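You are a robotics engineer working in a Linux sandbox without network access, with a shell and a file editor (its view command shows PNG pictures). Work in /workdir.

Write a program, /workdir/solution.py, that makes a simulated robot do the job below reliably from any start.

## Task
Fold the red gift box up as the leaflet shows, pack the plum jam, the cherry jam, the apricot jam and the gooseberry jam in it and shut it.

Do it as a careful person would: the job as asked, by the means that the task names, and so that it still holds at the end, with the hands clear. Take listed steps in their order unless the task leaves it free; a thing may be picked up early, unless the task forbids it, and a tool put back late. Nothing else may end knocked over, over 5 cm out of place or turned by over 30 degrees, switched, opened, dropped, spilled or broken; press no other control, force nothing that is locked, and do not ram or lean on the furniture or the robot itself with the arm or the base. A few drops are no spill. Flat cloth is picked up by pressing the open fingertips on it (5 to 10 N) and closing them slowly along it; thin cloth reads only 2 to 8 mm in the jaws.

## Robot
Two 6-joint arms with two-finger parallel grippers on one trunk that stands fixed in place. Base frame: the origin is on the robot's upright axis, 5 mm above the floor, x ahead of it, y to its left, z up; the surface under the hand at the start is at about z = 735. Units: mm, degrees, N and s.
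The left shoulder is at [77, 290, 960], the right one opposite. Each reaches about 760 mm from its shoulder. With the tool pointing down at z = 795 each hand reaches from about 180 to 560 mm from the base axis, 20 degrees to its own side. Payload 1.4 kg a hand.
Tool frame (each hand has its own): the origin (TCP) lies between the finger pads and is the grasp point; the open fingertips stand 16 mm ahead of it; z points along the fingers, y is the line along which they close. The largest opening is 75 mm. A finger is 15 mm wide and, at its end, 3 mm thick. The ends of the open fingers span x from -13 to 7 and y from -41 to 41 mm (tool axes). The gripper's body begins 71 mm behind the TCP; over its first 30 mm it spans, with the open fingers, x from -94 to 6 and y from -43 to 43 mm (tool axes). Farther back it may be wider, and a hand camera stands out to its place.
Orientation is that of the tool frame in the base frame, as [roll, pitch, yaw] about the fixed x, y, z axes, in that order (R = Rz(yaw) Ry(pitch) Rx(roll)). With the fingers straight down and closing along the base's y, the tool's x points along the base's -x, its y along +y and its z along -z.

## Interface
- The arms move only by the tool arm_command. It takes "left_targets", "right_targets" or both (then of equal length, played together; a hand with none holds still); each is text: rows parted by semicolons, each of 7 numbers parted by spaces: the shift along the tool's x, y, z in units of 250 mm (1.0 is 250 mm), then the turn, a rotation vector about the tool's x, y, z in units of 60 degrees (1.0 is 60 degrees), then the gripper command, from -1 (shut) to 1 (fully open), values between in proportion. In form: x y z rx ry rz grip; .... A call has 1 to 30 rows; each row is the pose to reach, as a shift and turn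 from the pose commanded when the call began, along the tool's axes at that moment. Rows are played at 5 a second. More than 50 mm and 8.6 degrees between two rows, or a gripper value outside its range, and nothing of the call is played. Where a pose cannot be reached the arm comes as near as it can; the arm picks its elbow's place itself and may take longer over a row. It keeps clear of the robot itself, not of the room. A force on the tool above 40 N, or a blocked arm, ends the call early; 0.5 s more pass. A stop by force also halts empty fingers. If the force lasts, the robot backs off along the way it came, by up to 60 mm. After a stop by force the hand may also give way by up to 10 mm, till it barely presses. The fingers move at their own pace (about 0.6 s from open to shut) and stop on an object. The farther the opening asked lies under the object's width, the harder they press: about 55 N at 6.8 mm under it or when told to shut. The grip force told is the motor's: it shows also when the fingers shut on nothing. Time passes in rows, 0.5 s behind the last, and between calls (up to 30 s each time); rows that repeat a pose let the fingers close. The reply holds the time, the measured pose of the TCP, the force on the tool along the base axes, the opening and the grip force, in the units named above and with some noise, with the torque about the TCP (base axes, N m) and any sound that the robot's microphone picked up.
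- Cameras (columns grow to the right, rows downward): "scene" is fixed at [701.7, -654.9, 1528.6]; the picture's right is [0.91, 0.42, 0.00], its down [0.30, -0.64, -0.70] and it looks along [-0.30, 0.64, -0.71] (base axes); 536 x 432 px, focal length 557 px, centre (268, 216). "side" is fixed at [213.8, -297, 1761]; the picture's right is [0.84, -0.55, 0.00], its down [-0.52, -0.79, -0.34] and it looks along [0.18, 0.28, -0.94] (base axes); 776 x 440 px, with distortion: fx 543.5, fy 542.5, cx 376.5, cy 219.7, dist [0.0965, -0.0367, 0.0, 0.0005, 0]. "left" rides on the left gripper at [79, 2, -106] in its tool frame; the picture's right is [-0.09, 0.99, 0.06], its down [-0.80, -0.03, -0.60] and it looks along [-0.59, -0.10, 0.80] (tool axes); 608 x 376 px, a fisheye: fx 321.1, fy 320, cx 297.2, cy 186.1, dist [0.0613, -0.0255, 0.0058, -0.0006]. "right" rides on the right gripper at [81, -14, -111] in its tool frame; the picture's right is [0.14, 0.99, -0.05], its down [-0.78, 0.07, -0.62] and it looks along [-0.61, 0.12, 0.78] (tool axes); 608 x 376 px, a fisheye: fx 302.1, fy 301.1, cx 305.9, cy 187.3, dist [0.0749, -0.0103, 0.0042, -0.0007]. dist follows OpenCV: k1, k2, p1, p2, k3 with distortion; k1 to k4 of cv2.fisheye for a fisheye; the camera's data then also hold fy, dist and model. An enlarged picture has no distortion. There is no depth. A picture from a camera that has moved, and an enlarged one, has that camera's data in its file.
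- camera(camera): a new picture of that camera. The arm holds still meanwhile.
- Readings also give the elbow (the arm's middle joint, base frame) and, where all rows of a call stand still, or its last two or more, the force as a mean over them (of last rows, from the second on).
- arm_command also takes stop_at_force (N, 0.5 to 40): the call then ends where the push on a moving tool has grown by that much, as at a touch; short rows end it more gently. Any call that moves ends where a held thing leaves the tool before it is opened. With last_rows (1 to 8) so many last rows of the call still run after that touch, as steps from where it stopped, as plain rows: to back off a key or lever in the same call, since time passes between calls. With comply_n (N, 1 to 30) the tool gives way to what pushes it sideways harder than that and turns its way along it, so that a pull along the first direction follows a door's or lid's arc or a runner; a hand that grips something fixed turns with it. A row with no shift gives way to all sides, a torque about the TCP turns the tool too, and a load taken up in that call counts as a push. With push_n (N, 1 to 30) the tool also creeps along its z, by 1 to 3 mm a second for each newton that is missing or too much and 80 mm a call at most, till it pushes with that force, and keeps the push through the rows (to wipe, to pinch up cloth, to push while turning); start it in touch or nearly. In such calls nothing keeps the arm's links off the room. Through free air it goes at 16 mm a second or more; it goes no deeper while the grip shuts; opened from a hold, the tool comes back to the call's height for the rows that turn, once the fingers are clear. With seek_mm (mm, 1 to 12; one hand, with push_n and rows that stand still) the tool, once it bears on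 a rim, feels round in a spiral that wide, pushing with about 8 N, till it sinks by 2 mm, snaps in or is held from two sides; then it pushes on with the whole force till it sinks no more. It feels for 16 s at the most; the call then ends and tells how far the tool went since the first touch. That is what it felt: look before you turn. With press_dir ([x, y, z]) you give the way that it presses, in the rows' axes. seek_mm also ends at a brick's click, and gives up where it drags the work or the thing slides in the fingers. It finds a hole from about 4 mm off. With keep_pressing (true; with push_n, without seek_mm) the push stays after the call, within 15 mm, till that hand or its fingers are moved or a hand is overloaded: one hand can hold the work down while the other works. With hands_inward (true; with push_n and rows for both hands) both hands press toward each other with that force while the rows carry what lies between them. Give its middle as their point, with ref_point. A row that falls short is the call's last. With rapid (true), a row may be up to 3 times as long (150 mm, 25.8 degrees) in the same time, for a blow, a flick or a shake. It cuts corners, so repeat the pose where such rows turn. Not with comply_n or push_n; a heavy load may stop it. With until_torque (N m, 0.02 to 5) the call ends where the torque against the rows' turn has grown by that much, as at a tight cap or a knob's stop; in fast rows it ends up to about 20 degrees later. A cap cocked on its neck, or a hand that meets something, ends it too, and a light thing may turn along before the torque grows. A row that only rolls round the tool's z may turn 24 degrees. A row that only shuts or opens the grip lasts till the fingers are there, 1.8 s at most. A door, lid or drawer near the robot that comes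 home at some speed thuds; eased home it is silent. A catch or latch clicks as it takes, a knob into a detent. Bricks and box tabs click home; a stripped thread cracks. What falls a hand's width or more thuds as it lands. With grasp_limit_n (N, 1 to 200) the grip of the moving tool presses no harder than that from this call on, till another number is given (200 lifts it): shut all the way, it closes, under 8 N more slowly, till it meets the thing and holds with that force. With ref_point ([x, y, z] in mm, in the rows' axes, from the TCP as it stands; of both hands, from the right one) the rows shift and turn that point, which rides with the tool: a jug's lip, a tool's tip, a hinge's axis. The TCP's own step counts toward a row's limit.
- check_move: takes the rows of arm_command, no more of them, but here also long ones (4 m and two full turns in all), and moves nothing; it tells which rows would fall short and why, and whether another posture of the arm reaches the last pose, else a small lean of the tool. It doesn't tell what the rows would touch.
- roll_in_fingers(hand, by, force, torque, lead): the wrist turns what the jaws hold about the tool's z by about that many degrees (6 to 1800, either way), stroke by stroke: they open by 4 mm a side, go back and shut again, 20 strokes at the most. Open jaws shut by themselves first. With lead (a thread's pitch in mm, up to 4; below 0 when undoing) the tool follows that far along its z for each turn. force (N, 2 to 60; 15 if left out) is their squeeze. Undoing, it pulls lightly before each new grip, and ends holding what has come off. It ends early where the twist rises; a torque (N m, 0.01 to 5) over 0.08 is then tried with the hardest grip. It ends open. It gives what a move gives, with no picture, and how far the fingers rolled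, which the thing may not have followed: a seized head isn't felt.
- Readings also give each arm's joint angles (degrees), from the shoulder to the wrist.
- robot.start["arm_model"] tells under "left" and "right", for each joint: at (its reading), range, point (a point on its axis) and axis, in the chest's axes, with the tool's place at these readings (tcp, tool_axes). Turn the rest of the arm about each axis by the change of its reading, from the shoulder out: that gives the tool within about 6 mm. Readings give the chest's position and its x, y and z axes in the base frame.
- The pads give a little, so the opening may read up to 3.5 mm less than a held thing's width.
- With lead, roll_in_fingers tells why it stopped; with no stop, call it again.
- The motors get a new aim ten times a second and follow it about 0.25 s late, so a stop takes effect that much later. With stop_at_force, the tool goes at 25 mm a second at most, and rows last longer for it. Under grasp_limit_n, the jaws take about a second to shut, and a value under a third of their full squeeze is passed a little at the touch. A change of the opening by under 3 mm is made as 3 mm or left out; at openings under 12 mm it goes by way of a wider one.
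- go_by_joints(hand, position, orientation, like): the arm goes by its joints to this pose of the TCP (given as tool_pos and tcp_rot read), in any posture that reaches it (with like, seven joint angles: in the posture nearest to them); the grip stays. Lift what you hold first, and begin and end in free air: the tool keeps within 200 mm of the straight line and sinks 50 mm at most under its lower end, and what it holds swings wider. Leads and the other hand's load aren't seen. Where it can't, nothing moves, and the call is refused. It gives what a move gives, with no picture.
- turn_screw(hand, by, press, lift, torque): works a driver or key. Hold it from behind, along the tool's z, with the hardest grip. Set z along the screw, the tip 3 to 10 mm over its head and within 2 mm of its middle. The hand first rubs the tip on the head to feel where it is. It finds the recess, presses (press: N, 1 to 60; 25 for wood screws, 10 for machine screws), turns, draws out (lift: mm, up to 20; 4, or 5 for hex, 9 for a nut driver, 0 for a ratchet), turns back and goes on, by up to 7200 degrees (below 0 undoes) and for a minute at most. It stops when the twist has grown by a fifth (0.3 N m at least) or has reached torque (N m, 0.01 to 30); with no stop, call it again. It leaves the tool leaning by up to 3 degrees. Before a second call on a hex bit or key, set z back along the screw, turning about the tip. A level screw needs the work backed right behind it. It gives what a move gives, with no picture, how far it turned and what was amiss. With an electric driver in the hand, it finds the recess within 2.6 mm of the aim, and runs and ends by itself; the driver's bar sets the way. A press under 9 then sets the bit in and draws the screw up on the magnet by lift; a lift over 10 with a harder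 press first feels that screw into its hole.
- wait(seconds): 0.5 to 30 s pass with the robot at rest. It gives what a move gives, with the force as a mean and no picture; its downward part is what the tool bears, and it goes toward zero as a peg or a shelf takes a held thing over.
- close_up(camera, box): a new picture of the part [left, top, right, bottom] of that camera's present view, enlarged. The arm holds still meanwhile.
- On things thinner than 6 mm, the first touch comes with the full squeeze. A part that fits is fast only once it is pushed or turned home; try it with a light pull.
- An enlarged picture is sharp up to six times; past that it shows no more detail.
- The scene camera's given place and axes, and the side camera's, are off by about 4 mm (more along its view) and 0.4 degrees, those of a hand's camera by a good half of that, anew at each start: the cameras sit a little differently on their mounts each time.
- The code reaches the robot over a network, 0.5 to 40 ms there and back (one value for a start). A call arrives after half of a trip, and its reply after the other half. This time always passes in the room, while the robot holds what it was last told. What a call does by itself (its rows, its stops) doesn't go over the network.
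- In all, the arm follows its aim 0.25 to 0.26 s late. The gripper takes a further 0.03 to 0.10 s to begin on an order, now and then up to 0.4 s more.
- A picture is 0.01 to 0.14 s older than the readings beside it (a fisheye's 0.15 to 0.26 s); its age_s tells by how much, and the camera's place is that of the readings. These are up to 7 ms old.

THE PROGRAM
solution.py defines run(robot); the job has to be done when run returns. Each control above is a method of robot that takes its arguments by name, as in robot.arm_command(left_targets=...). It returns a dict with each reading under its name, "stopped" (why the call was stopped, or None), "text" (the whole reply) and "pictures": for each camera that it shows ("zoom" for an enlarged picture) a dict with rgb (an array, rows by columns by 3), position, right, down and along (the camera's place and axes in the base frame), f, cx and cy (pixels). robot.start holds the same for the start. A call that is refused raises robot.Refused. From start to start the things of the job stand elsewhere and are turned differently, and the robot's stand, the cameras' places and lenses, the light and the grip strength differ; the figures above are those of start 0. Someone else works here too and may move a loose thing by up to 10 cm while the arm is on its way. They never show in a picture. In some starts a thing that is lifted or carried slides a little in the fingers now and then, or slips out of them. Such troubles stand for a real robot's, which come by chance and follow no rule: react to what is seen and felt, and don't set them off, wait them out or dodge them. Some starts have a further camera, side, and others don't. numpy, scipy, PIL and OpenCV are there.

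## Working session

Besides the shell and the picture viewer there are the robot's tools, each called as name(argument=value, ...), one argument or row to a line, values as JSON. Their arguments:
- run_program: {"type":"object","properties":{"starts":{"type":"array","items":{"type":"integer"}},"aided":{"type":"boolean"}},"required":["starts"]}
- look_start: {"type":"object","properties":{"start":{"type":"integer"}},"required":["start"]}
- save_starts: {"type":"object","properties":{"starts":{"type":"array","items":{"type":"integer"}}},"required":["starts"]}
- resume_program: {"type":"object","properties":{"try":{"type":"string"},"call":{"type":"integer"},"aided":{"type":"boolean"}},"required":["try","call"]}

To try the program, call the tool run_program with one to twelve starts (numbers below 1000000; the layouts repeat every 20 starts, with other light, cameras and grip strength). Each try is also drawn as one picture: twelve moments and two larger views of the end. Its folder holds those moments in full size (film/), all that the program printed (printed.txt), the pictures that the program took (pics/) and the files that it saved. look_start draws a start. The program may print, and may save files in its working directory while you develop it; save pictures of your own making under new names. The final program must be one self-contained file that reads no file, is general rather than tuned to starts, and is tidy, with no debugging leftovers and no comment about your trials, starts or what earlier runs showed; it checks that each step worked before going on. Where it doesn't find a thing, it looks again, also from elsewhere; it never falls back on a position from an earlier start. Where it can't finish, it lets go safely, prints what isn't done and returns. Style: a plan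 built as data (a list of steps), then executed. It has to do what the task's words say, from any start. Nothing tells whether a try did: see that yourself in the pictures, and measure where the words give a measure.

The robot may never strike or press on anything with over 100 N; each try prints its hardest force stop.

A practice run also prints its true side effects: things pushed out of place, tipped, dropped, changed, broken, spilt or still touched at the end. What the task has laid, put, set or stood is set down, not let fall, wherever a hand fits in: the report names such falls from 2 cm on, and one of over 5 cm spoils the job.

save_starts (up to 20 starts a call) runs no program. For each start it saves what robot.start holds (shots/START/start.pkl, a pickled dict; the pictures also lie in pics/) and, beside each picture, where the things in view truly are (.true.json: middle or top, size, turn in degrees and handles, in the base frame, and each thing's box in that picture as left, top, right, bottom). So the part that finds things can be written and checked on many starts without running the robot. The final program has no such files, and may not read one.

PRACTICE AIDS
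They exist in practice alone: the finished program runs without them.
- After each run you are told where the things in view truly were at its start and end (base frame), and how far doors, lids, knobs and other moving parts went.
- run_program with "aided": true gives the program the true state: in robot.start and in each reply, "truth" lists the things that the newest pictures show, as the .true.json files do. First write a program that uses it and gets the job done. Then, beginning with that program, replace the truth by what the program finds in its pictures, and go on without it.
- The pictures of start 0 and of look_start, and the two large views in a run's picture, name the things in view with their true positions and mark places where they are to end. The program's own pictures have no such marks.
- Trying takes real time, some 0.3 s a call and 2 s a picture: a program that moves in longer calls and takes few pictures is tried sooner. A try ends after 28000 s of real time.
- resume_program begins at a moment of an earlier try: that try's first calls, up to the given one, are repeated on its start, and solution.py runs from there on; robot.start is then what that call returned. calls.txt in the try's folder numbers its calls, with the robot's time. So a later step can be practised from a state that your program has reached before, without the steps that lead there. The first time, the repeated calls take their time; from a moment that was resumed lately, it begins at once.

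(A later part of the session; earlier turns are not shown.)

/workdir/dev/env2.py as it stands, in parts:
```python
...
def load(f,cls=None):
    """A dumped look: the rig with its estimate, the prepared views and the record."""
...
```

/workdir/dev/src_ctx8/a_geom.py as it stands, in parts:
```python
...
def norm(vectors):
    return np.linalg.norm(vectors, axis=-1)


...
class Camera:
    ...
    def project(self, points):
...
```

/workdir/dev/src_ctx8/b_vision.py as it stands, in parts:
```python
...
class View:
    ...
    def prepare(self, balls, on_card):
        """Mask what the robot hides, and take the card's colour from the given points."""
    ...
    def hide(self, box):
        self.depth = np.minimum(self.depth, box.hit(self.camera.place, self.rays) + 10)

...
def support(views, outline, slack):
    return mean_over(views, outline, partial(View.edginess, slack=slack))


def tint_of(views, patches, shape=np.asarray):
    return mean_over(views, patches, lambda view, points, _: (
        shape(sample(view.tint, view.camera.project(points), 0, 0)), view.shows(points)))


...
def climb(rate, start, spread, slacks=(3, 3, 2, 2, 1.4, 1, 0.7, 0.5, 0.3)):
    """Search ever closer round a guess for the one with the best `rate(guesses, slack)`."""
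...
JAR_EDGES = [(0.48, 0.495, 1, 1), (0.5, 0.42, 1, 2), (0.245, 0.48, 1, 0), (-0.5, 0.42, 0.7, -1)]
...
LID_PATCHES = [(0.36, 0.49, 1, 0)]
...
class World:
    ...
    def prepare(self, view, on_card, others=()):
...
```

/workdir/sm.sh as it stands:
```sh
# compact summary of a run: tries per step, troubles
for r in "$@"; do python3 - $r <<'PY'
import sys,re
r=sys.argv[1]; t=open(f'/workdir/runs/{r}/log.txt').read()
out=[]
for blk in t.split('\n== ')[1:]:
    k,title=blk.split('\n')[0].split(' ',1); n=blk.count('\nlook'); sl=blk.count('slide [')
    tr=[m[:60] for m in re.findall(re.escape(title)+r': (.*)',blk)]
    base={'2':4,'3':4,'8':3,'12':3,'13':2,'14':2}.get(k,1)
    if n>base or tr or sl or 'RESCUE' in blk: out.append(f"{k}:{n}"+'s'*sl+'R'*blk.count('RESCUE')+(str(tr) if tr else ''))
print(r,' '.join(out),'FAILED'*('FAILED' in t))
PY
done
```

run_program(
  starts=[17,31,33,34,35,21],
  aided=true,
)

```text
start 17: the program ran to its end; ended at 2140 s after 1226 calls; force stops 0; side effects: none; picture: runs/077_start17/film.png
truly, at the start (base frame, mm): red gift box middle [267.0, -5.0, 747.0], turned 175.0 degrees; plum jam middle [469.0, -108.0, 775.0], turned -30.0 degrees; red gift box inside top [267.0, -7.0, 749.0], turned 175.0 degrees; cherry jam middle [484.0, -193.0, 775.0], turned 9.0 degrees; apricot jam middle [485.0, -245.0, 775.0], turned 151.0 degrees; gooseberry jam middle [509.0, -343.0, 775.0], turned -170.0 degrees; red gift box left lid wing middle [356.0, -216.0, 747.0], turned to 0.0 degrees (shut 90.0, open 0.0); red gift box lid middle [250.0, -204.0, 747.0], turned to 0.0 degrees (shut 90.0, open 0.0); red gift box lid flap middle [243.0, -296.0, 747.0], turned to 0.0 degrees (shut 90.0, open 0.0); red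 gift box back wall middle [258.0, -107.0, 747.0], turned to -0.0 degrees (shut 90.0, open 0.0); red gift box front wall middle [275.0, 97.0, 747.0], turned to -0.0 degrees (shut 90.0, open 0.0); red gift box left side middle [383.0, -15.0, 747.0], turned to 0.0 degrees (shut 90.0, open 0.0); red gift box right side middle [150.0, 4.0, 747.0], turned to 0.0 degrees (shut 90.0, open 0.0); red gift box wall top middle [277.0, 125.0, 747.0], turned to -0.0 degrees (shut 90.0, open 0.0); red gift box left back ear middle [375.0, -116.0, 747.0], turned to 0.0 degrees (shut 90.0, open 0.0); red gift box right back ear middle [142.0, -97.0, 747.0], turned to 0.0 degrees (shut 90.0, open 0.0)
truly, at the end (base frame, mm): red gift box middle [359.0, 52.0, 747.0], turned 173.0 degrees; plum jam middle [318.0, 35.0, 770.0], turned -120.0 degrees; red gift box inside top [359.0, 50.0, 749.0], turned 173.0 degrees; cherry jam middle [385.0, 15.0, 770.0], turned 103.0 degrees; apricot jam middle [321.0, 76.0, 770.0], turned -128.0 degrees; gooseberry jam middle [388.0, 62.0, 770.0], turned -113.0 degrees; red gift box right front ear middle [306.0, 133.0, 773.0], turned to 89.6 degrees (shut 90.0, open 0.0); red gift box wall top middle [368.0, 125.0, 798.0], turned to 93.8 degrees (shut 90.0, open 0.0); jam board middle [497.0, -210.0, 750.0], turned 102.0 degrees; red gift box front wall middle [368.0, 128.0, 773.0], turned to 89.5 degrees (shut 90.0, open 0.0); red gift box inner wall middle [368.0, 121.0, 773.0], turned to 85.3 degrees (shut 90.0, open 0.0); red gift box lid flap middle [367.0, 117.0, 774.0], turned to 86.3 degrees (shut 90.0, open 0.0); red gift box left front ear middle [430.0, 117.0, 773.0], turned to 89.6 degrees (shut 90.0, open 0.0); red gift box right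 side middle [268.0, 63.0, 773.0], turned to 89.7 degrees (shut 90.0, open 0.0); red gift box right lid wing middle [275.0, 58.0, 777.0], turned to 97.9 degrees (shut 90.0, open 0.0); red gift box lid middle [358.0, 45.0, 797.0], turned to 93.4 degrees (shut 90.0, open 0.0)
truly, parts that move: red gift box left lid wing turns from 90 (shut) to 0 (open) degrees: 0 at the start, 0 to 172 on the way, 98.3 at the end; red gift box lid turns from 90 (shut) to 0 (open) degrees: 0 at the start, -0.1 to 93.4 on the way, 93.4 at the end; red gift box lid flap turns from 90 (shut) to 0 (open) degrees: 0 at the start, 0 to 114.4 on the way, 86.3 at the end; red gift box back wall turns from 90 (shut) to 0 (open) degrees: -0 at the start, -0.4 to 90.8 on the way, 87.6 at the end; red gift box front wall turns from 90 (shut) to 0 (open) degrees: -0 at the start, -2.9 to 91 on the way, 89.5 at the end; red gift box left side turns from 90 (shut) to 0 (open) degrees: 0 at the start, 0 to 142.8 on the way, 89.7 at the end; red gift box right side turns from 90 (shut) to 0 (open) degrees: 0 at the start, 0 to 139.4 on the way, 89.7 at the end; red gift box wall top turns from 90 (shut) to 0 (open) degrees: -0 at the start, -0.2 to 93.9 on the way, 93.8 at the end
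True 21:51:23 1866s []

start 31: the program ran to its end; ended at 2727 s after 1481 calls; force stops 0; side effects: none; picture: runs/077_start31/film.png
truly, at the start (base frame, mm): red gift box middle [284.0, -33.0, 735.0], turned -166.0 degrees; plum jam middle [500.0, -18.0, 762.0], turned 23.0 degrees; red gift box inside top [284.0, -34.0, 736.0], turned -166.0 degrees; cherry jam middle [505.0, -108.0, 762.0], turned -53.0 degrees; apricot jam middle [508.0, 47.0, 762.0], turned 50.0 degrees; gooseberry jam middle [491.0, 129.0, 762.0], turned -149.0 degrees; red gift box left front ear middle [372.0, 96.0, 735.0], turned to -0.0 degrees (shut 90.0, open 0.0); red gift box inner wall middle [244.0, 122.0, 735.0], turned to -0.0 degrees (shut 90.0, open 0.0); red gift box wall top middle [251.0, 94.0, 735.0], turned to -0.0 degrees (shut 90.0, open 0.0); red gift box front wall middle [259.0, 66.0, 735.0], turned to -0.0 degrees (shut 90.0, open 0.0); red gift box back wall middle [309.0, -132.0, 735.0], turned to -0.0 degrees (shut 90.0, open 0.0); red gift box lid middle [333.0, -226.0, 735.0], turned to 0.0 degrees (shut 90.0, open 0.0); red gift box right back ear middle [196.0, -160.0, 735.0], turned to 0.0 degrees (shut 90.0, open 0.0); red gift box left side middle [397.0, -4.0, 735.0], turned to 0.0 degrees (shut 90.0, open 0.0); red gift box right lid wing middle [231.0, -255.0, 735.0], turned to 0.0 degrees (shut 90.0, open 0.0); red gift box left back ear middle [422.0, -102.0, 735.0], turned to 0.0 degrees (shut 90.0, open 0.0)
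truly, at the end (base frame, mm): red gift box middle [361.0, 20.0, 735.0], turned -180.0 degrees; plum jam middle [319.0, -17.0, 757.0], turned 37.0 degrees; red gift box inside top [361.0, 19.0, 736.0], turned -180.0 degrees; cherry jam middle [505.0, -108.0, 762.0], turned -54.0 degrees; apricot jam middle [508.0, 47.0, 762.0], turned 50.0 degrees; gooseberry jam middle [491.0, 129.0, 762.0], turned -149.0 degrees; red gift box lid flap middle [361.0, -161.0, 909.0], turned to 50.9 degrees (shut 90.0, open 0.0); red gift box lid middle [361.0, -133.0, 828.0], turned to 22.3 degrees (shut 90.0, open 0.0); red gift box right lid wing middle [277.0, -118.0, 840.0], turned to 98.8 degrees (shut 90.0, open 0.0); red gift box left lid wing middle [445.0, -117.0, 840.0], turned to 99.1 degrees (shut 90.0, open 0.0); red gift box wall top middle [360.0, 94.0, 786.0], turned to 87.4 degrees (shut 90.0, open 0.0); red gift box right front ear middle [298.0, 94.0, 761.0], turned to 89.6 degrees (shut 90.0, open 0.0); red gift box front wall middle [360.0, 97.0, 760.0], turned to 89.4 degrees (shut 90.0, open 0.0); red gift box inner wall middle [360.0, 90.0, 761.0], turned to 91.8 degrees (shut 90.0, open 0.0); red gift box left front ear middle [423.0, 94.0, 760.0], turned to 89.6 degrees (shut 90.0, open 0.0); red gift box back wall middle [361.0, -77.0, 750.0], turned to 37.4 degrees (shut 90.0, open 0.0)
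truly, parts that move: red gift box left front ear turns from 90 (shut) to 0 (open) degrees: -0 at the start, -9.2 to 133.8 on the way, 89.6 at the end; red gift box inner wall turns from 90 (shut) to 0 (open) degrees: -0 at the start, -0 to 123.2 on the way, 91.8 at the end; red gift box wall top turns from 90 (shut) to 0 (open) degrees: -0 at the start, -0 to 89.1 on the way, 87.4 at the end; red gift box front wall turns from 90 (shut) to 0 (open) degrees: -0 at the start, -0.1 to 92.8 on the way, 89.4 at the end; red gift box back wall turns from 90 (shut) to 0 (open) degrees: -0 at the start, -1.2 to 45.8 on the way, 37.4 at the end; red gift box lid turns from 90 (shut) to 0 (open) degrees: 0 at the start, -0.1 to 47.9 on the way, 22.3 at the end; red gift box right back ear turns from 90 (shut) to 0 (open) degrees: 0 at the start, -8.8 to 172 on the way, 99.2 at the end; red gift box left side turns from 90 (shut) to 0 (open) degrees: 0 at the start, 0 to 139.1 on the way, 89.7 at the end
False 21:59:10 2299s ['FAILED 17 pack the cherry jam\n']

start 33: the program ran to its end; ended at 3094 s after 1609 calls; force stops 0; side effects: none; picture: runs/077_start33/film.png
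truly, at the start (base frame, mm): red gift box middle [421.0, -75.0, 748.0], turned 154.0 degrees; plum jam middle [645.0, -130.0, 775.0], turned -76.0 degrees; red gift box inside top [421.0, -77.0, 750.0], turned 154.0 degrees; cherry jam middle [621.0, -183.0, 775.0], turned -26.0 degrees; apricot jam middle [591.0, -260.0, 775.0], turned -44.0 degrees; gooseberry jam middle [670.0, -44.0, 775.0], turned 114.0 degrees; red gift box lid middle [333.0, -254.0, 748.0], turned to -0.0 degrees (shut 90.0, open 0.0); red gift box right side middle [316.0, -24.0, 748.0], turned to 0.0 degrees (shut 90.0, open 0.0); red gift box right lid wing middle [237.0, -210.0, 748.0], turned to 0.0 degrees (shut 90.0, open 0.0); red gift box lid flap middle [293.0, -337.0, 748.0], turned to 0.0 degrees (shut 90.0, open 0.0); red gift box back wall middle [376.0, -167.0, 748.0], turned to -0.0 degrees (shut 90.0, open 0.0); red gift box right front ear middle [362.0, 68.0, 748.0], turned to -0.0 degrees (shut 90.0, open 0.0); red gift box right back ear middle [271.0, -115.0, 748.0], turned to 0.0 degrees (shut 90.0, open 0.0); red gift box left lid wing middle [428.0, -304.0, 748.0], turned to 0.0 degrees (shut 90.0, open 0.0); red gift box left back ear middle [481.0, -218.0, 748.0], turned to 0.0 degrees (shut 90.0, open 0.0); red gift box front wall middle [466.0, 16.0, 748.0], turned to -0.0 degrees (shut 90.0, open 0.0)
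truly, at the end (base frame, mm): red gift box middle [381.0, -20.0, 748.0], turned -176.0 degrees; plum jam middle [415.0, -26.0, 771.0], turned -176.0 degrees; red gift box inside top [381.0, -21.0, 750.0], turned -176.0 degrees; cherry jam middle [348.0, -56.0, 771.0], turned 87.0 degrees; apricot jam middle [340.0, -1.0, 771.0], turned 43.0 degrees; gooseberry jam middle [670.0, -45.0, 775.0], turned 114.0 degrees; red gift box lid flap middle [398.0, -272.0, 846.0], turned to 58.2 degrees (shut 90.0, open 0.0); red gift box right lid wing middle [309.0, -208.0, 809.0], turned to 98.3 degrees (shut 90.0, open 0.0); red gift box lid middle [394.0, -209.0, 791.0], turned to 20.8 degrees (shut 90.0, open 0.0); red gift box left lid wing middle [477.0, -197.0, 809.0], turned to 98.4 degrees (shut 90.0, open 0.0); red gift box back wall middle [388.0, -121.0, 752.0], turned to 8.3 degrees (shut 90.0, open 0.0); red gift box right back ear middle [322.0, -93.0, 774.0], turned to 98.7 degrees (shut 90.0, open 0.0); red gift box wall top middle [376.0, 54.0, 800.0], turned to 88.6 degrees (shut 90.0, open 0.0); red gift box left back ear middle [449.0, -84.0, 774.0], turned to 98.5 degrees (shut 90.0, open 0.0); red gift box right front ear middle [314.0, 50.0, 774.0], turned to 89.6 degrees (shut 90.0, open 0.0); red gift box front wall middle [376.0, 57.0, 774.0], turned to 89.4 degrees (shut 90.0, open 0.0)
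truly, parts that move: red gift box lid turns from 90 (shut) to 0 (open) degrees: -0 at the start, -0.1 to 48.7 on the way, 20.8 at the end; red gift box right side turns from 90 (shut) to 0 (open) degrees: 0 at the start, 0 to 143.2 on the way, 89.3 at the end; red gift box right lid wing turns from 90 (shut) to 0 (open) degrees: 0 at the start, 0 to 172 on the way, 98.3 at the end; red gift box lid flap turns from 90 (shut) to 0 (open) degrees: 0 at the start, -7.9 to 97.1 on the way, 58.2 at the end; red gift box back wall turns from 90 (shut) to 0 (open) degrees: -0 at the start, -1.3 to 45.9 on the way, 8.3 at the end; red gift box right front ear turns from 90 (shut) to 0 (open) degrees: -0 at the start, -19.9 to 136.8 on the way, 89.6 at the end; red gift box right back ear turns from 90 (shut) to 0 (open) degrees: 0 at the start, -19.8 to 172 on the way, 98.7 at the end; red gift box left lid wing turns from 90 (shut) to 0 (open) degrees: 0 at the start, 0 to 172 on the way, 98.4 at the end
False 22:10:52 3022s ['FAILED 19 pack the gooseberry jam\n']

start 34: the program ran to its end; ended at 2530 s after 1345 calls; force stops 0; side effects: none; picture: runs/077_start34/film.png
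truly, at the start (base frame, mm): red gift box middle [258.0, 101.0, 735.0], turned 176.0 degrees; plum jam middle [521.0, 6.0, 763.0], turned 99.0 degrees; red gift box inside top [257.0, 100.0, 737.0], turned 176.0 degrees; cherry jam middle [492.0, 224.0, 763.0], turned 63.0 degrees; apricot jam middle [514.0, 139.0, 763.0], turned -86.0 degrees; gooseberry jam middle [504.0, 81.0, 763.0], turned -111.0 degrees; red gift box back wall middle [250.0, -1.0, 735.0], turned to -0.0 degrees (shut 90.0, open 0.0); red gift box lid middle [243.0, -98.0, 735.0], turned to 0.0 degrees (shut 90.0, open 0.0); red gift box left back ear middle [367.0, -9.0, 735.0], turned to 0.0 degrees (shut 90.0, open 0.0); red gift box left lid wing middle [349.0, -108.0, 735.0], turned to 0.0 degrees (shut 90.0, open 0.0); red gift box wall top middle [267.0, 232.0, 735.0], turned to -0.0 degrees (shut 90.0, open 0.0); red gift box inner wall middle [269.0, 260.0, 735.0], turned to -0.0 degrees (shut 90.0, open 0.0); red gift box front wall middle [265.0, 203.0, 735.0], turned to -0.0 degrees (shut 90.0, open 0.0); red gift box left front ear middle [382.0, 195.0, 735.0], turned to -0.0 degrees (shut 90.0, open 0.0); red gift box right back ear middle [134.0, 8.0, 735.0], turned to 0.0 degrees (shut 90.0, open 0.0); red gift box right lid wing middle [137.0, -93.0, 735.0], turned to 0.0 degrees (shut 90.0, open 0.0)
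truly, at the end (base frame, mm): red gift box middle [360.0, 26.0, 735.0], turned 174.0 degrees; plum jam middle [522.0, 6.0, 763.0], turned 99.0 degrees; red gift box inside top [360.0, 24.0, 737.0], turned 174.0 degrees; cherry jam middle [493.0, 225.0, 763.0], turned 63.0 degrees; apricot jam middle [515.0, 140.0, 763.0], turned -86.0 degrees; gooseberry jam middle [496.0, 42.0, 763.0], turned 120.0 degrees; red gift box lid flap middle [343.0, -134.0, 919.0], turned to 55.0 degrees (shut 90.0, open 0.0); red gift box lid middle [345.0, -117.0, 835.0], turned to 23.8 degrees (shut 90.0, open 0.0); red gift box right lid wing middle [263.0, -92.0, 846.0], turned to 99.4 degrees (shut 90.0, open 0.0); red gift box left lid wing middle [430.0, -109.0, 846.0], turned to 99.4 degrees (shut 90.0, open 0.0); red gift box wall top middle [367.0, 99.0, 786.0], turned to 91.3 degrees (shut 90.0, open 0.0); red gift box front wall middle [368.0, 102.0, 761.0], turned to 89.4 degrees (shut 90.0, open 0.0); red gift box inner wall middle [367.0, 95.0, 761.0], turned to 87.9 degrees (shut 90.0, open 0.0); red gift box left front ear middle [429.0, 92.0, 761.0], turned to 89.6 degrees (shut 90.0, open 0.0); red gift box back wall middle [350.0, -69.0, 753.0], turned to 42.4 degrees (shut 90.0, open 0.0); jam board middle [506.0, 124.0, 738.0], turned -87.0 degrees
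truly, parts that move: red gift box back wall turns from 90 (shut) to 0 (open) degrees: -0 at the start, -5.1 to 45.9 on the way, 42.4 at the end; red gift box lid turns from 90 (shut) to 0 (open) degrees: 0 at the start, -0.1 to 47.1 on the way, 23.8 at the end; red gift box left back ear turns from 90 (shut) to 0 (open) degrees: 0 at the start, -10.3 to 172 on the way, 98.7 at the end; red gift box left lid wing turns from 90 (shut) to 0 (open) degrees: 0 at the start, 0 to 172 on the way, 99.4 at the end; red gift box wall top turns from 90 (shut) to 0 (open) degrees: -0 at the start, -0.3 to 97.5 on the way, 91.3 at the end; red gift box inner wall turns from 90 (shut) to 0 (open) degrees: -0 at the start, -0 to 111.2 on the way, 87.9 at the end; red gift box front wall turns from 90 (shut) to 0 (open) degrees: -0 at the start, -0.7 to 91.9 on the way, 89.4 at the end; red gift box left front ear turns from 90 (shut) to 0 (open) degrees: -0 at the start, -10.3 to 140.1 on the way, 89.6 at the end
False 21:58:03 2252s ['FAILED 16 pack the plum jam\n']

start 35: the program ran to its end; ended at 2198 s after 1198 calls; force stops 0; side effects: none; picture: runs/077_start35/film.png
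truly, at the start (base frame, mm): red gift box middle [425.0, 3.0, 733.0], turned 177.0 degrees; plum jam middle [651.0, -5.0, 760.0], turned 67.0 degrees; red gift box inside top [425.0, 1.0, 735.0], turned 177.0 degrees; cherry jam middle [626.0, -93.0, 760.0], turned -158.0 degrees; apricot jam middle [653.0, 79.0, 760.0], turned 142.0 degrees; gooseberry jam middle [634.0, -163.0, 760.0], turned -135.0 degrees; red gift box right lid wing middle [307.0, -193.0, 733.0], turned to 0.0 degrees (shut 90.0, open 0.0); red gift box lid middle [414.0, -196.0, 733.0], turned to 0.0 degrees (shut 90.0, open 0.0); red gift box back wall middle [419.0, -99.0, 733.0], turned to -0.0 degrees (shut 90.0, open 0.0); red gift box right back ear middle [302.0, -92.0, 733.0], turned to 0.0 degrees (shut 90.0, open 0.0); red gift box lid flap middle [408.0, -288.0, 733.0], turned to 0.0 degrees (shut 90.0, open 0.0); red gift box left lid wing middle [520.0, -205.0, 733.0], turned to 0.0 degrees (shut 90.0, open 0.0); red gift box right front ear middle [314.0, 112.0, 733.0], turned to -0.0 degrees (shut 90.0, open 0.0); red gift box right side middle [308.0, 9.0, 733.0], turned to 0.0 degrees (shut 90.0, open 0.0); red gift box left back ear middle [536.0, -105.0, 733.0], turned to 0.0 degrees (shut 90.0, open 0.0); red gift box front wall middle [431.0, 105.0, 733.0], turned to -0.0 degrees (shut 90.0, open 0.0)
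truly, at the end (base frame, mm): red gift box middle [371.0, -17.0, 733.0], turned -178.0 degrees; plum jam middle [336.0, -48.0, 756.0], turned 59.0 degrees; red gift box inside top [371.0, -18.0, 735.0], turned -178.0 degrees; cherry jam middle [331.0, -6.0, 756.0], turned -99.0 degrees; apricot jam middle [398.0, -43.0, 756.0], turned 103.0 degrees; gooseberry jam middle [396.0, 0.0, 756.0], turned -61.0 degrees; red gift box right back ear middle [311.0, -93.0, 759.0], turned to 89.4 degrees (shut 90.0, open 0.0); red gift box back wall middle [374.0, -94.0, 759.0], turned to 87.6 degrees (shut 90.0, open 0.0); red gift box wall top middle [368.0, 57.0, 784.0], turned to 89.5 degrees (shut 90.0, open 0.0); red gift box left back ear middle [437.0, -87.0, 758.0], turned to 89.8 degrees (shut 90.0, open 0.0); red gift box right front ear middle [306.0, 54.0, 759.0], turned to 89.6 degrees (shut 90.0, open 0.0); red gift box front wall middle [368.0, 60.0, 759.0], turned to 89.4 degrees (shut 90.0, open 0.0); red gift box inner wall middle [369.0, 53.0, 759.0], turned to 89.7 degrees (shut 90.0, open 0.0); red gift box lid flap middle [369.0, 49.0, 762.0], turned to 87.1 degrees (shut 90.0, open 0.0); red gift box left front ear middle [430.0, 59.0, 758.0], turned to 89.6 degrees (shut 90.0, open 0.0)
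truly, parts that move: red gift box right lid wing turns from 90 (shut) to 0 (open) degrees: 0 at the start, 0 to 172 on the way, 98.2 at the end; red gift box lid turns from 90 (shut) to 0 (open) degrees: 0 at the start, -0.1 to 92.7 on the way, 92.7 at the end; red gift box back wall turns from 90 (shut) to 0 (open) degrees: -0 at the start, -2.1 to 90.8 on the way, 87.6 at the end; red gift box right back ear turns from 90 (shut) to 0 (open) degrees: 0 at the start, -15.3 to 172 on the way, 89.4 at the end; red gift box lid flap turns from 90 (shut) to 0 (open) degrees: 0 at the start, -0.4 to 115.3 on the way, 87.1 at the end; red gift box left lid wing turns from 90 (shut) to 0 (open) degrees: 0 at the start, 0 to 172 on the way, 98 at the end; red gift box right front ear turns from 90 (shut) to 0 (open) degrees: -0 at the start, -15.3 to 131.7 on the way, 89.6 at the end; red gift box right side turns from 90 (shut) to 0 (open) degrees: 0 at the start, 0 to 141.9 on the way, 89.3 at the end
True 21:51:46 1874s []

start 21: the program ran to its end; ended at 2565 s after 1395 calls; force stops 0; side effects: none; picture: runs/077_start21/film.png
truly, at the start (base frame, mm): red gift box middle [309.0, -135.0, 738.0], turned -174.0 degrees; plum jam middle [514.0, -102.0, 764.0], turned -155.0 degrees; red gift box inside top [309.0, -137.0, 739.0], turned -174.0 degrees; cherry jam middle [527.0, -22.0, 764.0], turned 135.0 degrees; apricot jam middle [500.0, -177.0, 764.0], turned 175.0 degrees; gooseberry jam middle [527.0, 50.0, 764.0], turned -23.0 degrees; red gift box lid middle [331.0, -333.0, 738.0], turned to 0.0 degrees (shut 90.0, open 0.0); red gift box back wall middle [320.0, -237.0, 738.0], turned to -0.0 degrees (shut 90.0, open 0.0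); red gift box inner wall middle [292.0, 23.0, 738.0], turned to -0.0 degrees (shut 90.0, open 0.0); red gift box wall top middle [295.0, -5.0, 738.0], turned to -0.0 degrees (shut 90.0, open 0.0); red gift box left lid wing middle [437.0, -325.0, 738.0], turned to 0.0 degrees (shut 90.0, open 0.0); red gift box front wall middle [298.0, -34.0, 738.0], turned to -0.0 degrees (shut 90.0, open 0.0); red gift box right lid wing middle [226.0, -348.0, 738.0], turned to 0.0 degrees (shut 90.0, open 0.0); red gift box left back ear middle [437.0, -224.0, 738.0], turned to 0.0 degrees (shut 90.0, open 0.0); red gift box lid flap middle [341.0, -425.0, 738.0], turned to 0.0 degrees (shut 90.0, open 0.0); red gift box right back ear middle [204.0, -249.0, 738.0], turned to 0.0 degrees (shut 90.0, open 0.0)
truly, at the end (base frame, mm): red gift box middle [358.0, -27.0, 738.0], turned -179.0 degrees; plum jam middle [323.0, -64.0, 758.0], turned -106.0 degrees; red gift box inside top [358.0, -28.0, 739.0], turned -179.0 degrees; cherry jam middle [320.0, -7.0, 758.0], turned -134.0 degrees; apricot jam middle [385.0, -55.0, 758.0], turned 94.0 degrees; gooseberry jam middle [388.0, 5.0, 758.0], turned -81.0 degrees; red gift box right back ear middle [295.0, -101.0, 764.0], turned to 89.8 degrees (shut 90.0, open 0.0); red gift box back wall middle [359.0, -104.0, 764.0], turned to 87.7 degrees (shut 90.0, open 0.0); red gift box left back ear middle [421.0, -99.0, 763.0], turned to 90.3 degrees (shut 90.0, open 0.0); red gift box wall top middle [357.0, 47.0, 789.0], turned to 90.1 degrees (shut 90.0, open 0.0); red gift box right front ear middle [295.0, 46.0, 764.0], turned to 89.6 degrees (shut 90.0, open 0.0); red gift box front wall middle [357.0, 50.0, 764.0], turned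 to 89.4 degrees (shut 90.0, open 0.0); red gift box inner wall middle [357.0, 43.0, 764.0], turned to 89.1 degrees (shut 90.0, open 0.0); red gift box lid flap middle [357.0, 39.0, 763.0], turned to 85.7 degrees (shut 90.0, open 0.0); red gift box lid middle [358.0, -34.0, 787.0], turned to 94.1 degrees (shut 90.0, open 0.0)
truly, parts that move: red gift box lid turns from 90 (shut) to 0 (open) degrees: 0 at the start, 0 to 94.1 on the way, 94.1 at the end; red gift box back wall turns from 90 (shut) to 0 (open) degrees: -0 at the start, -1.8 to 90.8 on the way, 87.7 at the end; red gift box inner wall turns from 90 (shut) to 0 (open) degrees: -0 at the start, -0 to 124 on the way, 89.1 at the end; red gift box wall top turns from 90 (shut) to 0 (open) degrees: -0 at the start, -0.3 to 91.5 on the way, 90.1 at the end; red gift box left lid wing turns from 90 (shut) to 0 (open) degrees: 0 at the start, 0 to 172 on the way, 98.3 at the end; red gift box front wall turns from 90 (shut) to 0 (open) degrees: -0 at the start, -1.1 to 93.4 on the way, 89.4 at the end; red gift box right lid wing turns from 90 (shut) to 0 (open) degrees: 0 at the start, 0 to 172 on the way, 98.4 at the end; red gift box left back ear turns from 90 (shut) to 0 (open) degrees: 0 at the start, -17.9 to 172 on the way, 90.3 at the end
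True 21:57:29 2184s []
```

```bash
cd /workdir && sh sm.sh $(cd runs; ls -d 077_*)
```

```text
077_start17 2:5s 3:5s 7:2s 12:3s 14:3s 15:2sR 16:2s 20:2s 
077_start21 2:8sss['the left arm stopped: stopped in row 1 (left hand): the arm '] 3:5s 14:5 19:5['the gooseberry jam has moved', 'the gooseberry jam has moved', 'the gooseberry jam has moved', 'the gooseberry jam has moved'] 
077_start31 2:7sss 3:8ssss 9:2['the creases are still too stiff'] 13:3s 14:4s 17:9['the cherry jam has moved', 'the cherry jam has moved', 'the cherry jam has moved', 'the cherry jam has moved', 'the cherry jam has moved', 'the cherry jam has moved', 'the cherry jam has moved', 'the cherry jam has moved', 'the cherry jam has moved'] FAILED
077_start33 2:6ss 13:3s 14:6s 15:7 19:9['the arms have no room for it', 'the arms have no room for it', 'the arms have no room for it', 'the arms have no room for it', 'the arms have no room for it', 'the arms have no room for it', 'the arms have no room for it', 'the arms have no room for it', 'the arms have no room for it'] FAILED
077_start34 2:6ss 3:5s['the right arm stopped: out of reach'] 9:5['the creases are still too stiff', 'the creases are still too stiff'] 14:3s 16:9['the plum jam has moved', 'the plum jam has moved', 'the plum jam has moved', 'the plum jam has moved', 'the plum jam has moved', 'the plum jam has moved', 'the plum jam has moved', 'the plum jam has moved', 'the plum jam has moved'] FAILED
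077_start35 2:4s 14:4 15:1R 16:2 18:2 
```

```bash
cd /workdir && cat > dev/an62.py <<'EOF'
exec(open('/workdir/dev/env2.py').read())
ims=[]
for f in sorted(glob.glob('/workdir/runs/07[257]_*/spot*.pkl')):
    g,vs,d=load(f); g.jar_size=d['jar_size']; v=vs[0]; jar=d['jars'][d['jar']]
    g.world.prepare(v,jar[None,:3]); v.hide(g.world.box)
    rating, seen = climb(partial(g.rate_jars, [v]), jar, [3, 3, 0, 0, jar[3] / 20, 0, 0])
    t=d['bias'][:3]+d['T'][d['jar']+' jam']['centre']
    sup=support([v], partial(on_jars, JAR_EDGES, seen[None]), 1)[0]; gold=tint_of([v], partial(on_jars, LID_PATCHES, seen[None]))[0]
    if rating<0.3 or norm((seen-t)[:2])>4: print(f[14:-4],v.source[0],'r %.2f sup %.2f gold %.2f'%(rating,sup,gold.imag),(seen[:3]-t).round(),(jar[:3]-t).round(),jar[5:].round(),g.jar_size.round())
    if rating<0.22 and f[14:25] not in [k for k,_ in ims]:
        im=v.picture['rgb'][...,::-1].copy(); p=v.camera.project(t+[0,0,20]); cv2.circle(im,tuple(int(x) for x in p),3,(0,255,0),1); ims.append((f[14:25],im))
cv2.imwrite('/workdir/m.png',np.hstack([i[:,100:500] for _,i in ims]))
EOF
python3 dev/an62.py | awk 'NR%2==1' | head -30; grep -n "def support" -B2 -A62 src/b_vision.py
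```

```text
155-
156-
157:def support(views, outline, slack):
158-    return mean_over(views, outline, partial(View.edginess, slack=slack))
159-
160-
161-def tint_of(views, patches, shape=np.asarray):
162-    return mean_over(views, patches, lambda view, points, _: (
163-        shape(sample(view.tint, view.camera.project(points), 0, 0)), view.shows(points)))
164-
165-
166-def jam_tint(views, jar):
167-    """Pale pixels, such as those of the label, count for little; the lid of a lying jar only mirrors the room."""
168-    patches = partial(on_jars, JAM_PATCHES[1:] if jar[3] else JAM_PATCHES, jar[None])
169-    return tint_of(views, patches, lambda tint: tint * abs(tint)) / (tint_of(views, patches, abs) + 1e-6)
170-
171-
172-def in_batches(rate, guesses, *more):
173-    return np.concatenate([rate(batch, *more) for batch in np.array_split(guesses, len(guesses) // 1000 + 1)])
174-
175-
176-def climb(rate, start, spread, slacks=(3, 3, 2, 2, 1.4, 1, 0.7, 0.5, 0.3)):
177-    """Search ever closer round a guess for the one with the best `rate(guesses, slack)`."""
178-    chance = np.random.default_rng(0)
179-    for slack in slacks:
180-        guesses = start + np.r_[[0 * start], chance.normal(size=(150, len(start)))] * spread * slack / slacks[0]
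181-        ratings = rate(guesses, slack)
182-        start = guesses[ratings.argmax()]
183-    return ratings.max(), start
184-
185-
186-# Rings round a jar: height and radius as shares of its size, weight, and the end from which all of the ring shows.
187-JAR_EDGES = [(0.48, 0.495, 1, 1), (0.5, 0.42, 1, 2), (0.245, 0.48, 1, 0), (-0.5, 0.42, 0.7, -1)]
188-JAM_PATCHES = [(0.5, 0.3, 4, 2), (0.08, 0.46, 1, 0), (-0.1, 0.46, 1, 0), (-0.5, 0.25, 0.5, -2)]
189-LID_PATCHES = [(0.36, 0.49, 1, 0)]
190-
191-
192-def on_jars(rings, jars, eye):
193-    """A jar is given by its middle, the tilt and the heading of its axis, its width and its height."""
194-    centre, (tilt, heading, width, height) = jars[:, None, :3], jars.T[3:, :, None, None]
195-    axis = cosd(tilt) * Z + sind(tilt) * (cosd(heading) * X + sind(heading) * Y)
196-    sight = unit(eye - centre)
197-    side, facing = unit(np.cross(axis, sight)), np.sum(axis * sight, -1)
198-    angles = np.arange(-165, 180, 30)
199-    radial = cosd(angles)[:, None] * np.cross(side, axis) + sind(angles)[:, None] * side
200-    near = (abs(angles) < (90 if rings is JAR_EDGES else 60)) & (abs(facing) < 0.93)
201-    parts = [(centre + up * height * axis + out * width * radial, np.cross(axis, radial),
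202-              weight * ((end * facing > 0.2) | near & (abs(end) < 2))) for up, out, weight, end in rings]
203-    if rings is JAR_EDGES:
204-        parts += [(centre + up * height * axis + sign * out * width * side, axis, 1.5 * np.sqrt(1.001 - facing**2))
205-                  for up, out in ((-0.3, 0.45), (-0.1, 0.46), (0.1, 0.47), (0.36, 0.49)) for sign in (1, -1)]
206-    return [np.concatenate(part, 1) for part in zip(*parts)]
207-
208-
209-def board_outline(boards, eye=None):
210-    """A board is given by the middle of its top, its yaw, its length and its width."""
211-    centre, (yaw, length, width) = boards[:, None, :3], boards.T[3:, :, None, None]
212-    along = cosd(yaw) * X + sind(yaw) * Y
213-    across = np.cross(Z, along)
214-    flat, outward = rim_points(Panel(None, NONE, X, mirrored([(160, -32), (160, 32)])), 10)
215-    points = centre + flat[:, :1] / 320 * length * along + flat[:, 1:2] / 64 * width * across
216-    return points, outward[:, :1] * across - outward[:, 1:2] * along, 1
217-
218-
219-COVER = 2Traceback (most recent call last):
  File "/workdir/dev/an62.py", line 9, in <module>
    if rating<0.3 or norm((seen-t)[:2])>4: print(f[14:-4],v.source[0],'r %.2f sup %.2f gold %.2f'%(rating,sup,gold.imag),(seen[:3]-t).round(),(jar[:3]-t).round(),jar[5:].round(),g.jar_size.round())
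                           ~~~~^~
ValueError: operands could not be broadcast together with shapes (7,) (3,) 
```

View /workdir/m.png

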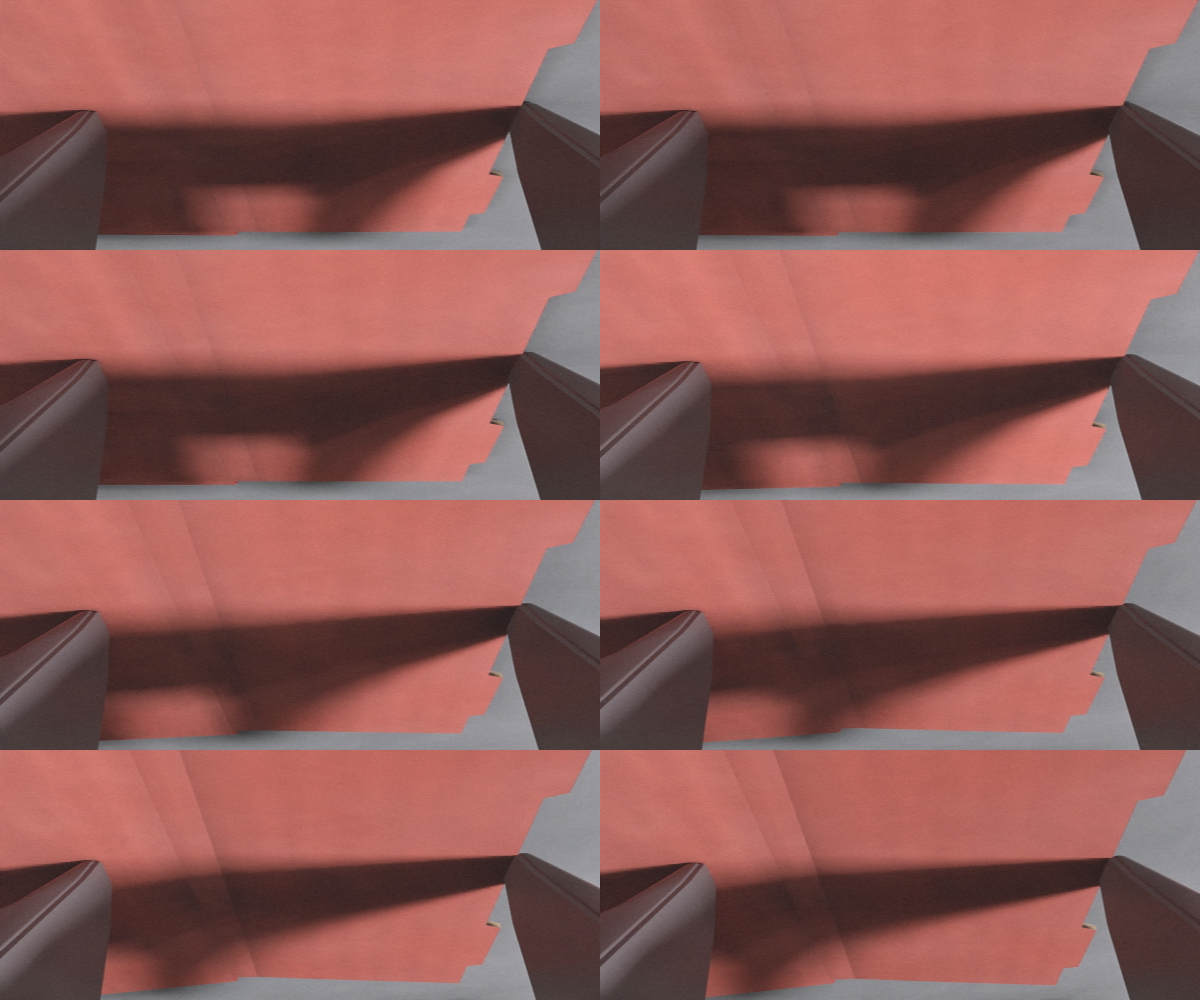

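```bash
cd /workdir && sed -i 's/norm((seen-t)\[:2\])/norm(seen[:2]-t[:2])/' dev/an62.py && python3 dev/an62.py | awk 'NR%2==1' | head -30; sed -n '/^class View/,/def ballot/p' src/b_vision.py | head -75; sed -n 143,156p src/b_vision.py
```

```text
072_start2/spot1059 l r 0.47 sup 0.55 gold 0.14 [5. 3. 0.] [ 0. -2.  0.] [42. 42.] [42. 43.]
072_start2/spot1371 r r 0.30 sup 0.49 gold 0.19 [ 7. -4. -1.] [ 1. -1. -1.] [41. 45.] [42. 43.]
075_start0/spot1116 r r 0.26 sup 0.50 gold 0.12 [ 6. -0. -1.] [ 1. -0. -1.] [45. 41.] [45. 41.]
075_start0/spot1217 r r 0.28 sup 0.47 gold 0.12 [ 2. -1. -1.] [ 1. -1. -1.] [45. 42.] [45. 41.]
075_start4/spot1240 l r 0.36 sup 0.53 gold 0.18 [ 4.  2. -1.] [ 1.  1. -1.] [42. 44.] [43. 43.]
077_start17/spot1000 l r 0.40 sup 0.45 gold 0.16 [ 7. -1. -0.] [-2. -0. -0.] [41. 43.] [41. 42.]
077_start17/spot1084 r r 0.43 sup 0.49 gold 0.19 [ 5. -2. -0.] [-2. -2. -0.] [41. 43.] [41. 42.]
077_start21/spot1090 r r 0.51 sup 0.56 gold 0.20 [ 4.  2. -2.] [ 2.  0. -2.] [44. 40.] [43. 40.]
077_start21/spot1217 r r 0.40 sup 0.47 gold 0.19 [18.  7. -0.] [ 2. -1. -0.] [43. 41.] [43. 40.]
077_start21/spot1283 r r 0.35 sup 0.44 gold 0.19 [20.  8. -1.] [ 1.  0. -1.] [43. 40.] [43. 40.]
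077_start31/spot1160 r r -0.15 sup 0.00 gold 0.00 [ 0. -1. -1.] [ 0. -1. -1.] [44. 44.] [44. 43.]
077_start31/spot1232 r r -0.15 sup 0.00 gold 0.00 [ 0. -1. -1.] [ 0. -1. -1.] [44. 43.] [44. 43.]
077_start31/spot1304 r r -0.15 sup 0.00 gold 0.00 [ 0. -2. -1.] [ 0. -2. -1.] [44. 44.] [44. 43.]
077_start31/spot1376 r r -0.15 sup 0.00 gold 0.00 [ 0. -1. -1.] [ 0. -1. -1.] [44. 44.] [44. 43.]
077_start31/spot1448 r r -0.15 sup 0.00 gold 0.00 [ 0. -1. -1.] [ 0. -1. -1.] [44. 43.] [44. 43.]
077_start34/spot1078 l r 0.18 sup 0.36 gold 0.14 [ 2.  9. -2.] [-1. -2. -2.] [41. 42.] [41. 42.]
077_start34/spot1138 l r 0.15 sup 0.34 gold 0.13 [ 5.  7. -1.] [-1. -1. -1.] [41. 42.] [41. 42.]
077_start34/spot1198 l r 0.14 sup 0.31 gold 0.14 [ 8. 11. -2.] [-1. -0. -2.] [40. 43.] [41. 42.]
077_start34/spot1258 l r 0.16 sup 0.33 gold 0.12 [ 9.  7. -2.] [-1. -1. -2.] [40. 42.] [41. 42.]
077_start34/spot1318 l r 0.14 sup 0.32 gold 0.13 [ 8.  7. -2.] [-1. -1. -2.] [40. 42.] [41. 42.]
077_start35/spot0977 r r 0.37 sup 0.44 gold 0.16 [ 8.  8. -1.] [ 3. -1. -1.] [41. 42.] [43. 42.]
077_start35/spot1121 r r 0.38 sup 0.45 gold 0.16 [ 6. -0. -0.] [ 1. -1. -0.] [41. 43.] [43. 42.]
class View:
    """One picture, with how much each pixel looks like card and what the robot hides in it."""

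    COARSE = 4

    def __init__(self, source, picture, joints, gaps):
        self.source, self.picture, self.joints, self.gaps = source, picture, dict(joints), dict(gaps)
        self.rgb = cv2.GaussianBlur(picture["rgb"].astype(np.float32), (0, 0), 0.7)
        red, green = self.rgb[..., 0], self.rgb[..., 1]
        self.redness = (red - green) / np.clip(1.6 * (red + green - 48), 30, red + green + 8)  # shadows look pale
        self.camera = Camera(picture)
        self.rays = self.depth = self.card = self.ballot = self.scale = self.own_hand = None
        self.play, self.spread = np.zeros(6), {}

    def prepare(self, balls, on_card):
        """Mask what the robot hides, and take the card's colour from the given points."""
        camera = self.camera
        grid = np.stack(np.meshgrid(*(np.arange(0, n + self.COARSE, self.COARSE) for n in camera.size)), -1)
        rays = self.rays = camera.rays(grid)
        to_balls = balls[:, :3] - camera.place
        along = rays @ to_balls.T
        hit = (norm(to_balls) ** 2 - along**2 < (balls[:, 3] + 7) ** 2) & (along > 0)
        depth = np.where(hit, along - balls[:, 3], 1e4).min(-1)
        walls = (SHELF + [[-4], [4]] - camera.place) / (rays[..., None, :] + 1e-9)
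        enter, leave = walls.min(-2).max(-1), walls.max(-2).min(-1)
        depth = np.where((enter < leave) & (enter > 0), np.minimum(enter, depth), depth).astype(np.float32)
        for hull in self.own_hand:
            cv2.fillConvexPoly(depth, cv2.convexHull(np.round(hull / self.COARSE).astype(np.int32)), 0)
        self.depth = cv2.erode(depth, np.ones((5, 5), np.uint8))
        seen = sample(self.redness, camera.project(on_card))[self.shows(on_card)]
        level = np.median(seen[seen > 0.16]) if np.sum(seen > 0.16) > 10 else 0.3
        self.card = self.redness / level
        distance = np.median(norm(on_card - camera.place))
        self.scale = camera.focal[0] / distance
        clear = (self.depth > distance).repeat(self.COARSE, 0).repeat(self.COARSE, 1)
        self.ballot = np.clip(4 * self.card - 2.4, -1, 1) * clear[:camera.size[1], :camera.size[0]]

    def hide(self, box):
        self.depth = np.minimum(self.depth, box.hit(self.camera.place, self.rays) + 10)

    def shows(self, points, pixels=None):
        pixels = self.camera.project(points) if pixels is None else pixels
        inside = np.all((pixels > 3) & (pixels < self.camera.size - 4), -1)
        return inside & (sample(self.depth, pixels / self.COARSE, 0, 0) > norm(points - self.camera.place))

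    def votes(self, points):
        """1 where the picture shows card at a point, -1 where it shows none, 0 where it can't tell."""
        pixels = self.camera.project(points)
        return sample(self.ballot, pixels, 0) * self.shows(points, pixels)

    def rim(self, points, outward, normal):
        """Rim points moved onto the face that is seen, their pixels, and the outward way there."""
        facing = np.sum((self.camera.place - points) * normal, -1, keepdims=True)
        points = points + HALF_CARD * np.sign(facing) * normal
        pixels = self.camera.project(points)
        way = unit(self.camera.project(points + np.cross(normal, outward)) - pixels)[..., ::-1] * [1, -1]
        way *= np.sign(np.sum((self.camera.project(points + outward) - pixels) * way, -1, keepdims=True))
        return points, pixels, way

    def silhouette(self, box, names=PANELS):
        """A mask of the faces that some panels turn to the camera."""
        mask = np.zeros(self.card.shape, np.uint8)
        for name in names:
            axes, origin = box.frames[name]
            face = HALF_CARD * np.sign((self.camera.place - origin) @ axes[:, 2])
            pixels = self.camera.project(box.on(name, RIMS[name][0] + face * Z))
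            cv2.fillPoly(mask, [np.round(np.clip(pixels, -3000, 3000) * 4).astype(np.int32)], 1, shift=2)
        return mask

    def cover(self, mask):
        """By how many square centimetres the card under a mask outweighs all else there."""
        return cv2.mean(self.ballot, mask)[0] * cv2.countNonZero(mask) / (10 * self.scale) ** 2

    @cached_property
    def cuts(self):
        hsv = cv2.cvtColor(self.rgb + 4, cv2.COLOR_RGB2HSV)
        return hsv[..., 1] * np.exp(1j * np.radians(hsv[..., 0]))


def mean_over(views, shapes, measure):
    """The mean of `measure(view, points, lines)` on shapes, whose points, lines and weights are `shapes(eye)`."""
    total, weight = 0, 0
    for view in views:
        points, along, weights = shapes(view.camera.place)
        values, shown = measure(view, points, along)
        total, weight = total + np.sum(values * weights * shown, -1), weight + np.sum(weights * shown, -1)
    return total / (weight + 0.2 * points.shape[-2])
```

View /workdir/m.png

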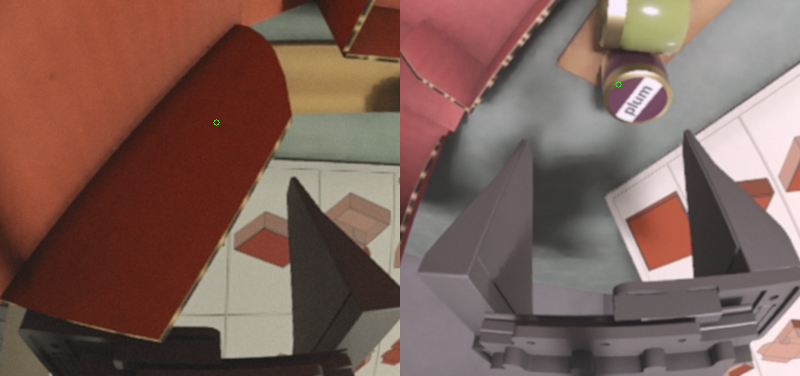

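```bash
cd /workdir && sed -n '/def joint_error/,/def frames/p' src/b_vision.py; sed -n '/    def prepare(self, view/,/^    def locate/p' src/b_vision.py; sed -n '/^class World/,/def supposing/p' src/b_vision.py | head -40; sed -n '/def edginess/,/def tint/p' src/b_vision.py
```

```text
    def joint_error(self, hand, q):
        return self[hand + " joints"] + self.SAG * self.arms[hand].weight_torque(q)

    def frames(self, hand, q):
    def prepare(self, view, on_card, others=()):
        balls, view.own_hand = [MAST, *others], []
        for hand, arm in self.arms.items():
            q, gap = view.joints[hand], view.gaps[hand]
            if hand != view.source:
                balls.append(arm_balls(self.frames(hand, q), gap))
                continue
            frames, finger = arm.forward(q), FINGER_HULL + [0, gap / 2, 0]
            rail = np.array([[x, y, z] for x, z in ((7, -56), (7, -120)) for y in (-55, -25, 0, 25, 55)])
            view.own_hand = [Camera(view.picture).project(hull @ frames.tool.T + frames.tcp)
                             for hull in (finger, finger * [1, -1, 1], rail)]
        self.place_camera(view)
        view.prepare(np.vstack(balls), on_card)

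    def locate(self, views, centre, reach, yaws, names=PANELS):
class World:
    """A Gaussian estimate of the box and of the errors of the arms and the cameras."""

    SPREAD = {
        "box": [20, 20, 8, 6],
        "hinges": [0.05] * len(HINGES),
        "scene": [4, 4, 7, 0.4, 0.4, 0.4],
        "side": [4, 4, 7, 0.4, 0.4, 0.4],
        **{hand: [1.5, 1.5, 2, 0.25, 0.25, 0.25] for hand in HANDS},
        **{hand + " joints": [0.3, 0.3, 0.3, 2.5, 2.5, 2.5] for hand in HANDS},
        **{hand + " foot": [15, 15, 15, 0.6, 0.6, 0.3] for hand in HANDS},
    }
    PLAY = 0.13
    SAG = np.array([0, 0, 0, 0.33, 0.33, 0.33])  # degrees per N m that the motors don't see

    def __init__(self, arms, table):
        self.arms = arms
        ends = np.cumsum([len(spread) for spread in self.SPREAD.values()])
        self.slot = {name: np.arange(end - len(self.SPREAD[name]), end) for name, end in zip(self.SPREAD, ends)}
        self.slot.update(zip(HINGES, self.slot["hinges"]))
        self.mean = np.zeros(ends[-1])
        self.mean[2] = table + HALF_CARD
        info = np.diag(np.concatenate(list(self.SPREAD.values())) ** -2.0)
        for hand in HANDS:  # an arm's errors nearly cancel at the fingers
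            frames = self.frames(hand, np.zeros(6))
            moves = self.arm_moves(hand, frames)
            shifts = (moves[:, :3] + np.cross(moves[:, 3:], frames.tcp)) / 4
            info += shifts @ shifts.T
        self.cov = np.linalg.inv(info)

    def __getitem__(self, name):
        return self.mean[self.slot[name]]

    @property
    def box(self):
        return Box(self.mean[:3], self.mean[3], zip(HINGES, self["hinges"]))

    @contextmanager
    def supposing(self, pose):
    def edginess(self, points, along, slack):
        """How well lines through the points match edges within `slack` mm, and which of the points show."""
        pixels = self.camera.project(points)
        size = 2 * round(slack * self.scale) + 1
        if size not in self.spread:
            self.spread[size] = np.array([cv2.blur(cv2.dilate(edges, np.ones((size, size))), (size, size))
                                          for edges in self.edges])
        way = self.camera.project(points + along) - pixels
        direction = np.round(atan2d(way[..., 1], way[..., 0]) / 22.5).astype(int) % 8
        column, row = np.moveaxis(np.clip(np.round(pixels), 0, self.camera.size - 1).astype(int), -1, 0)
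        return self.spread[size][direction, row, column] / 255, self.shows(points, pixels)

    @cached_property
    def tint(self):
```

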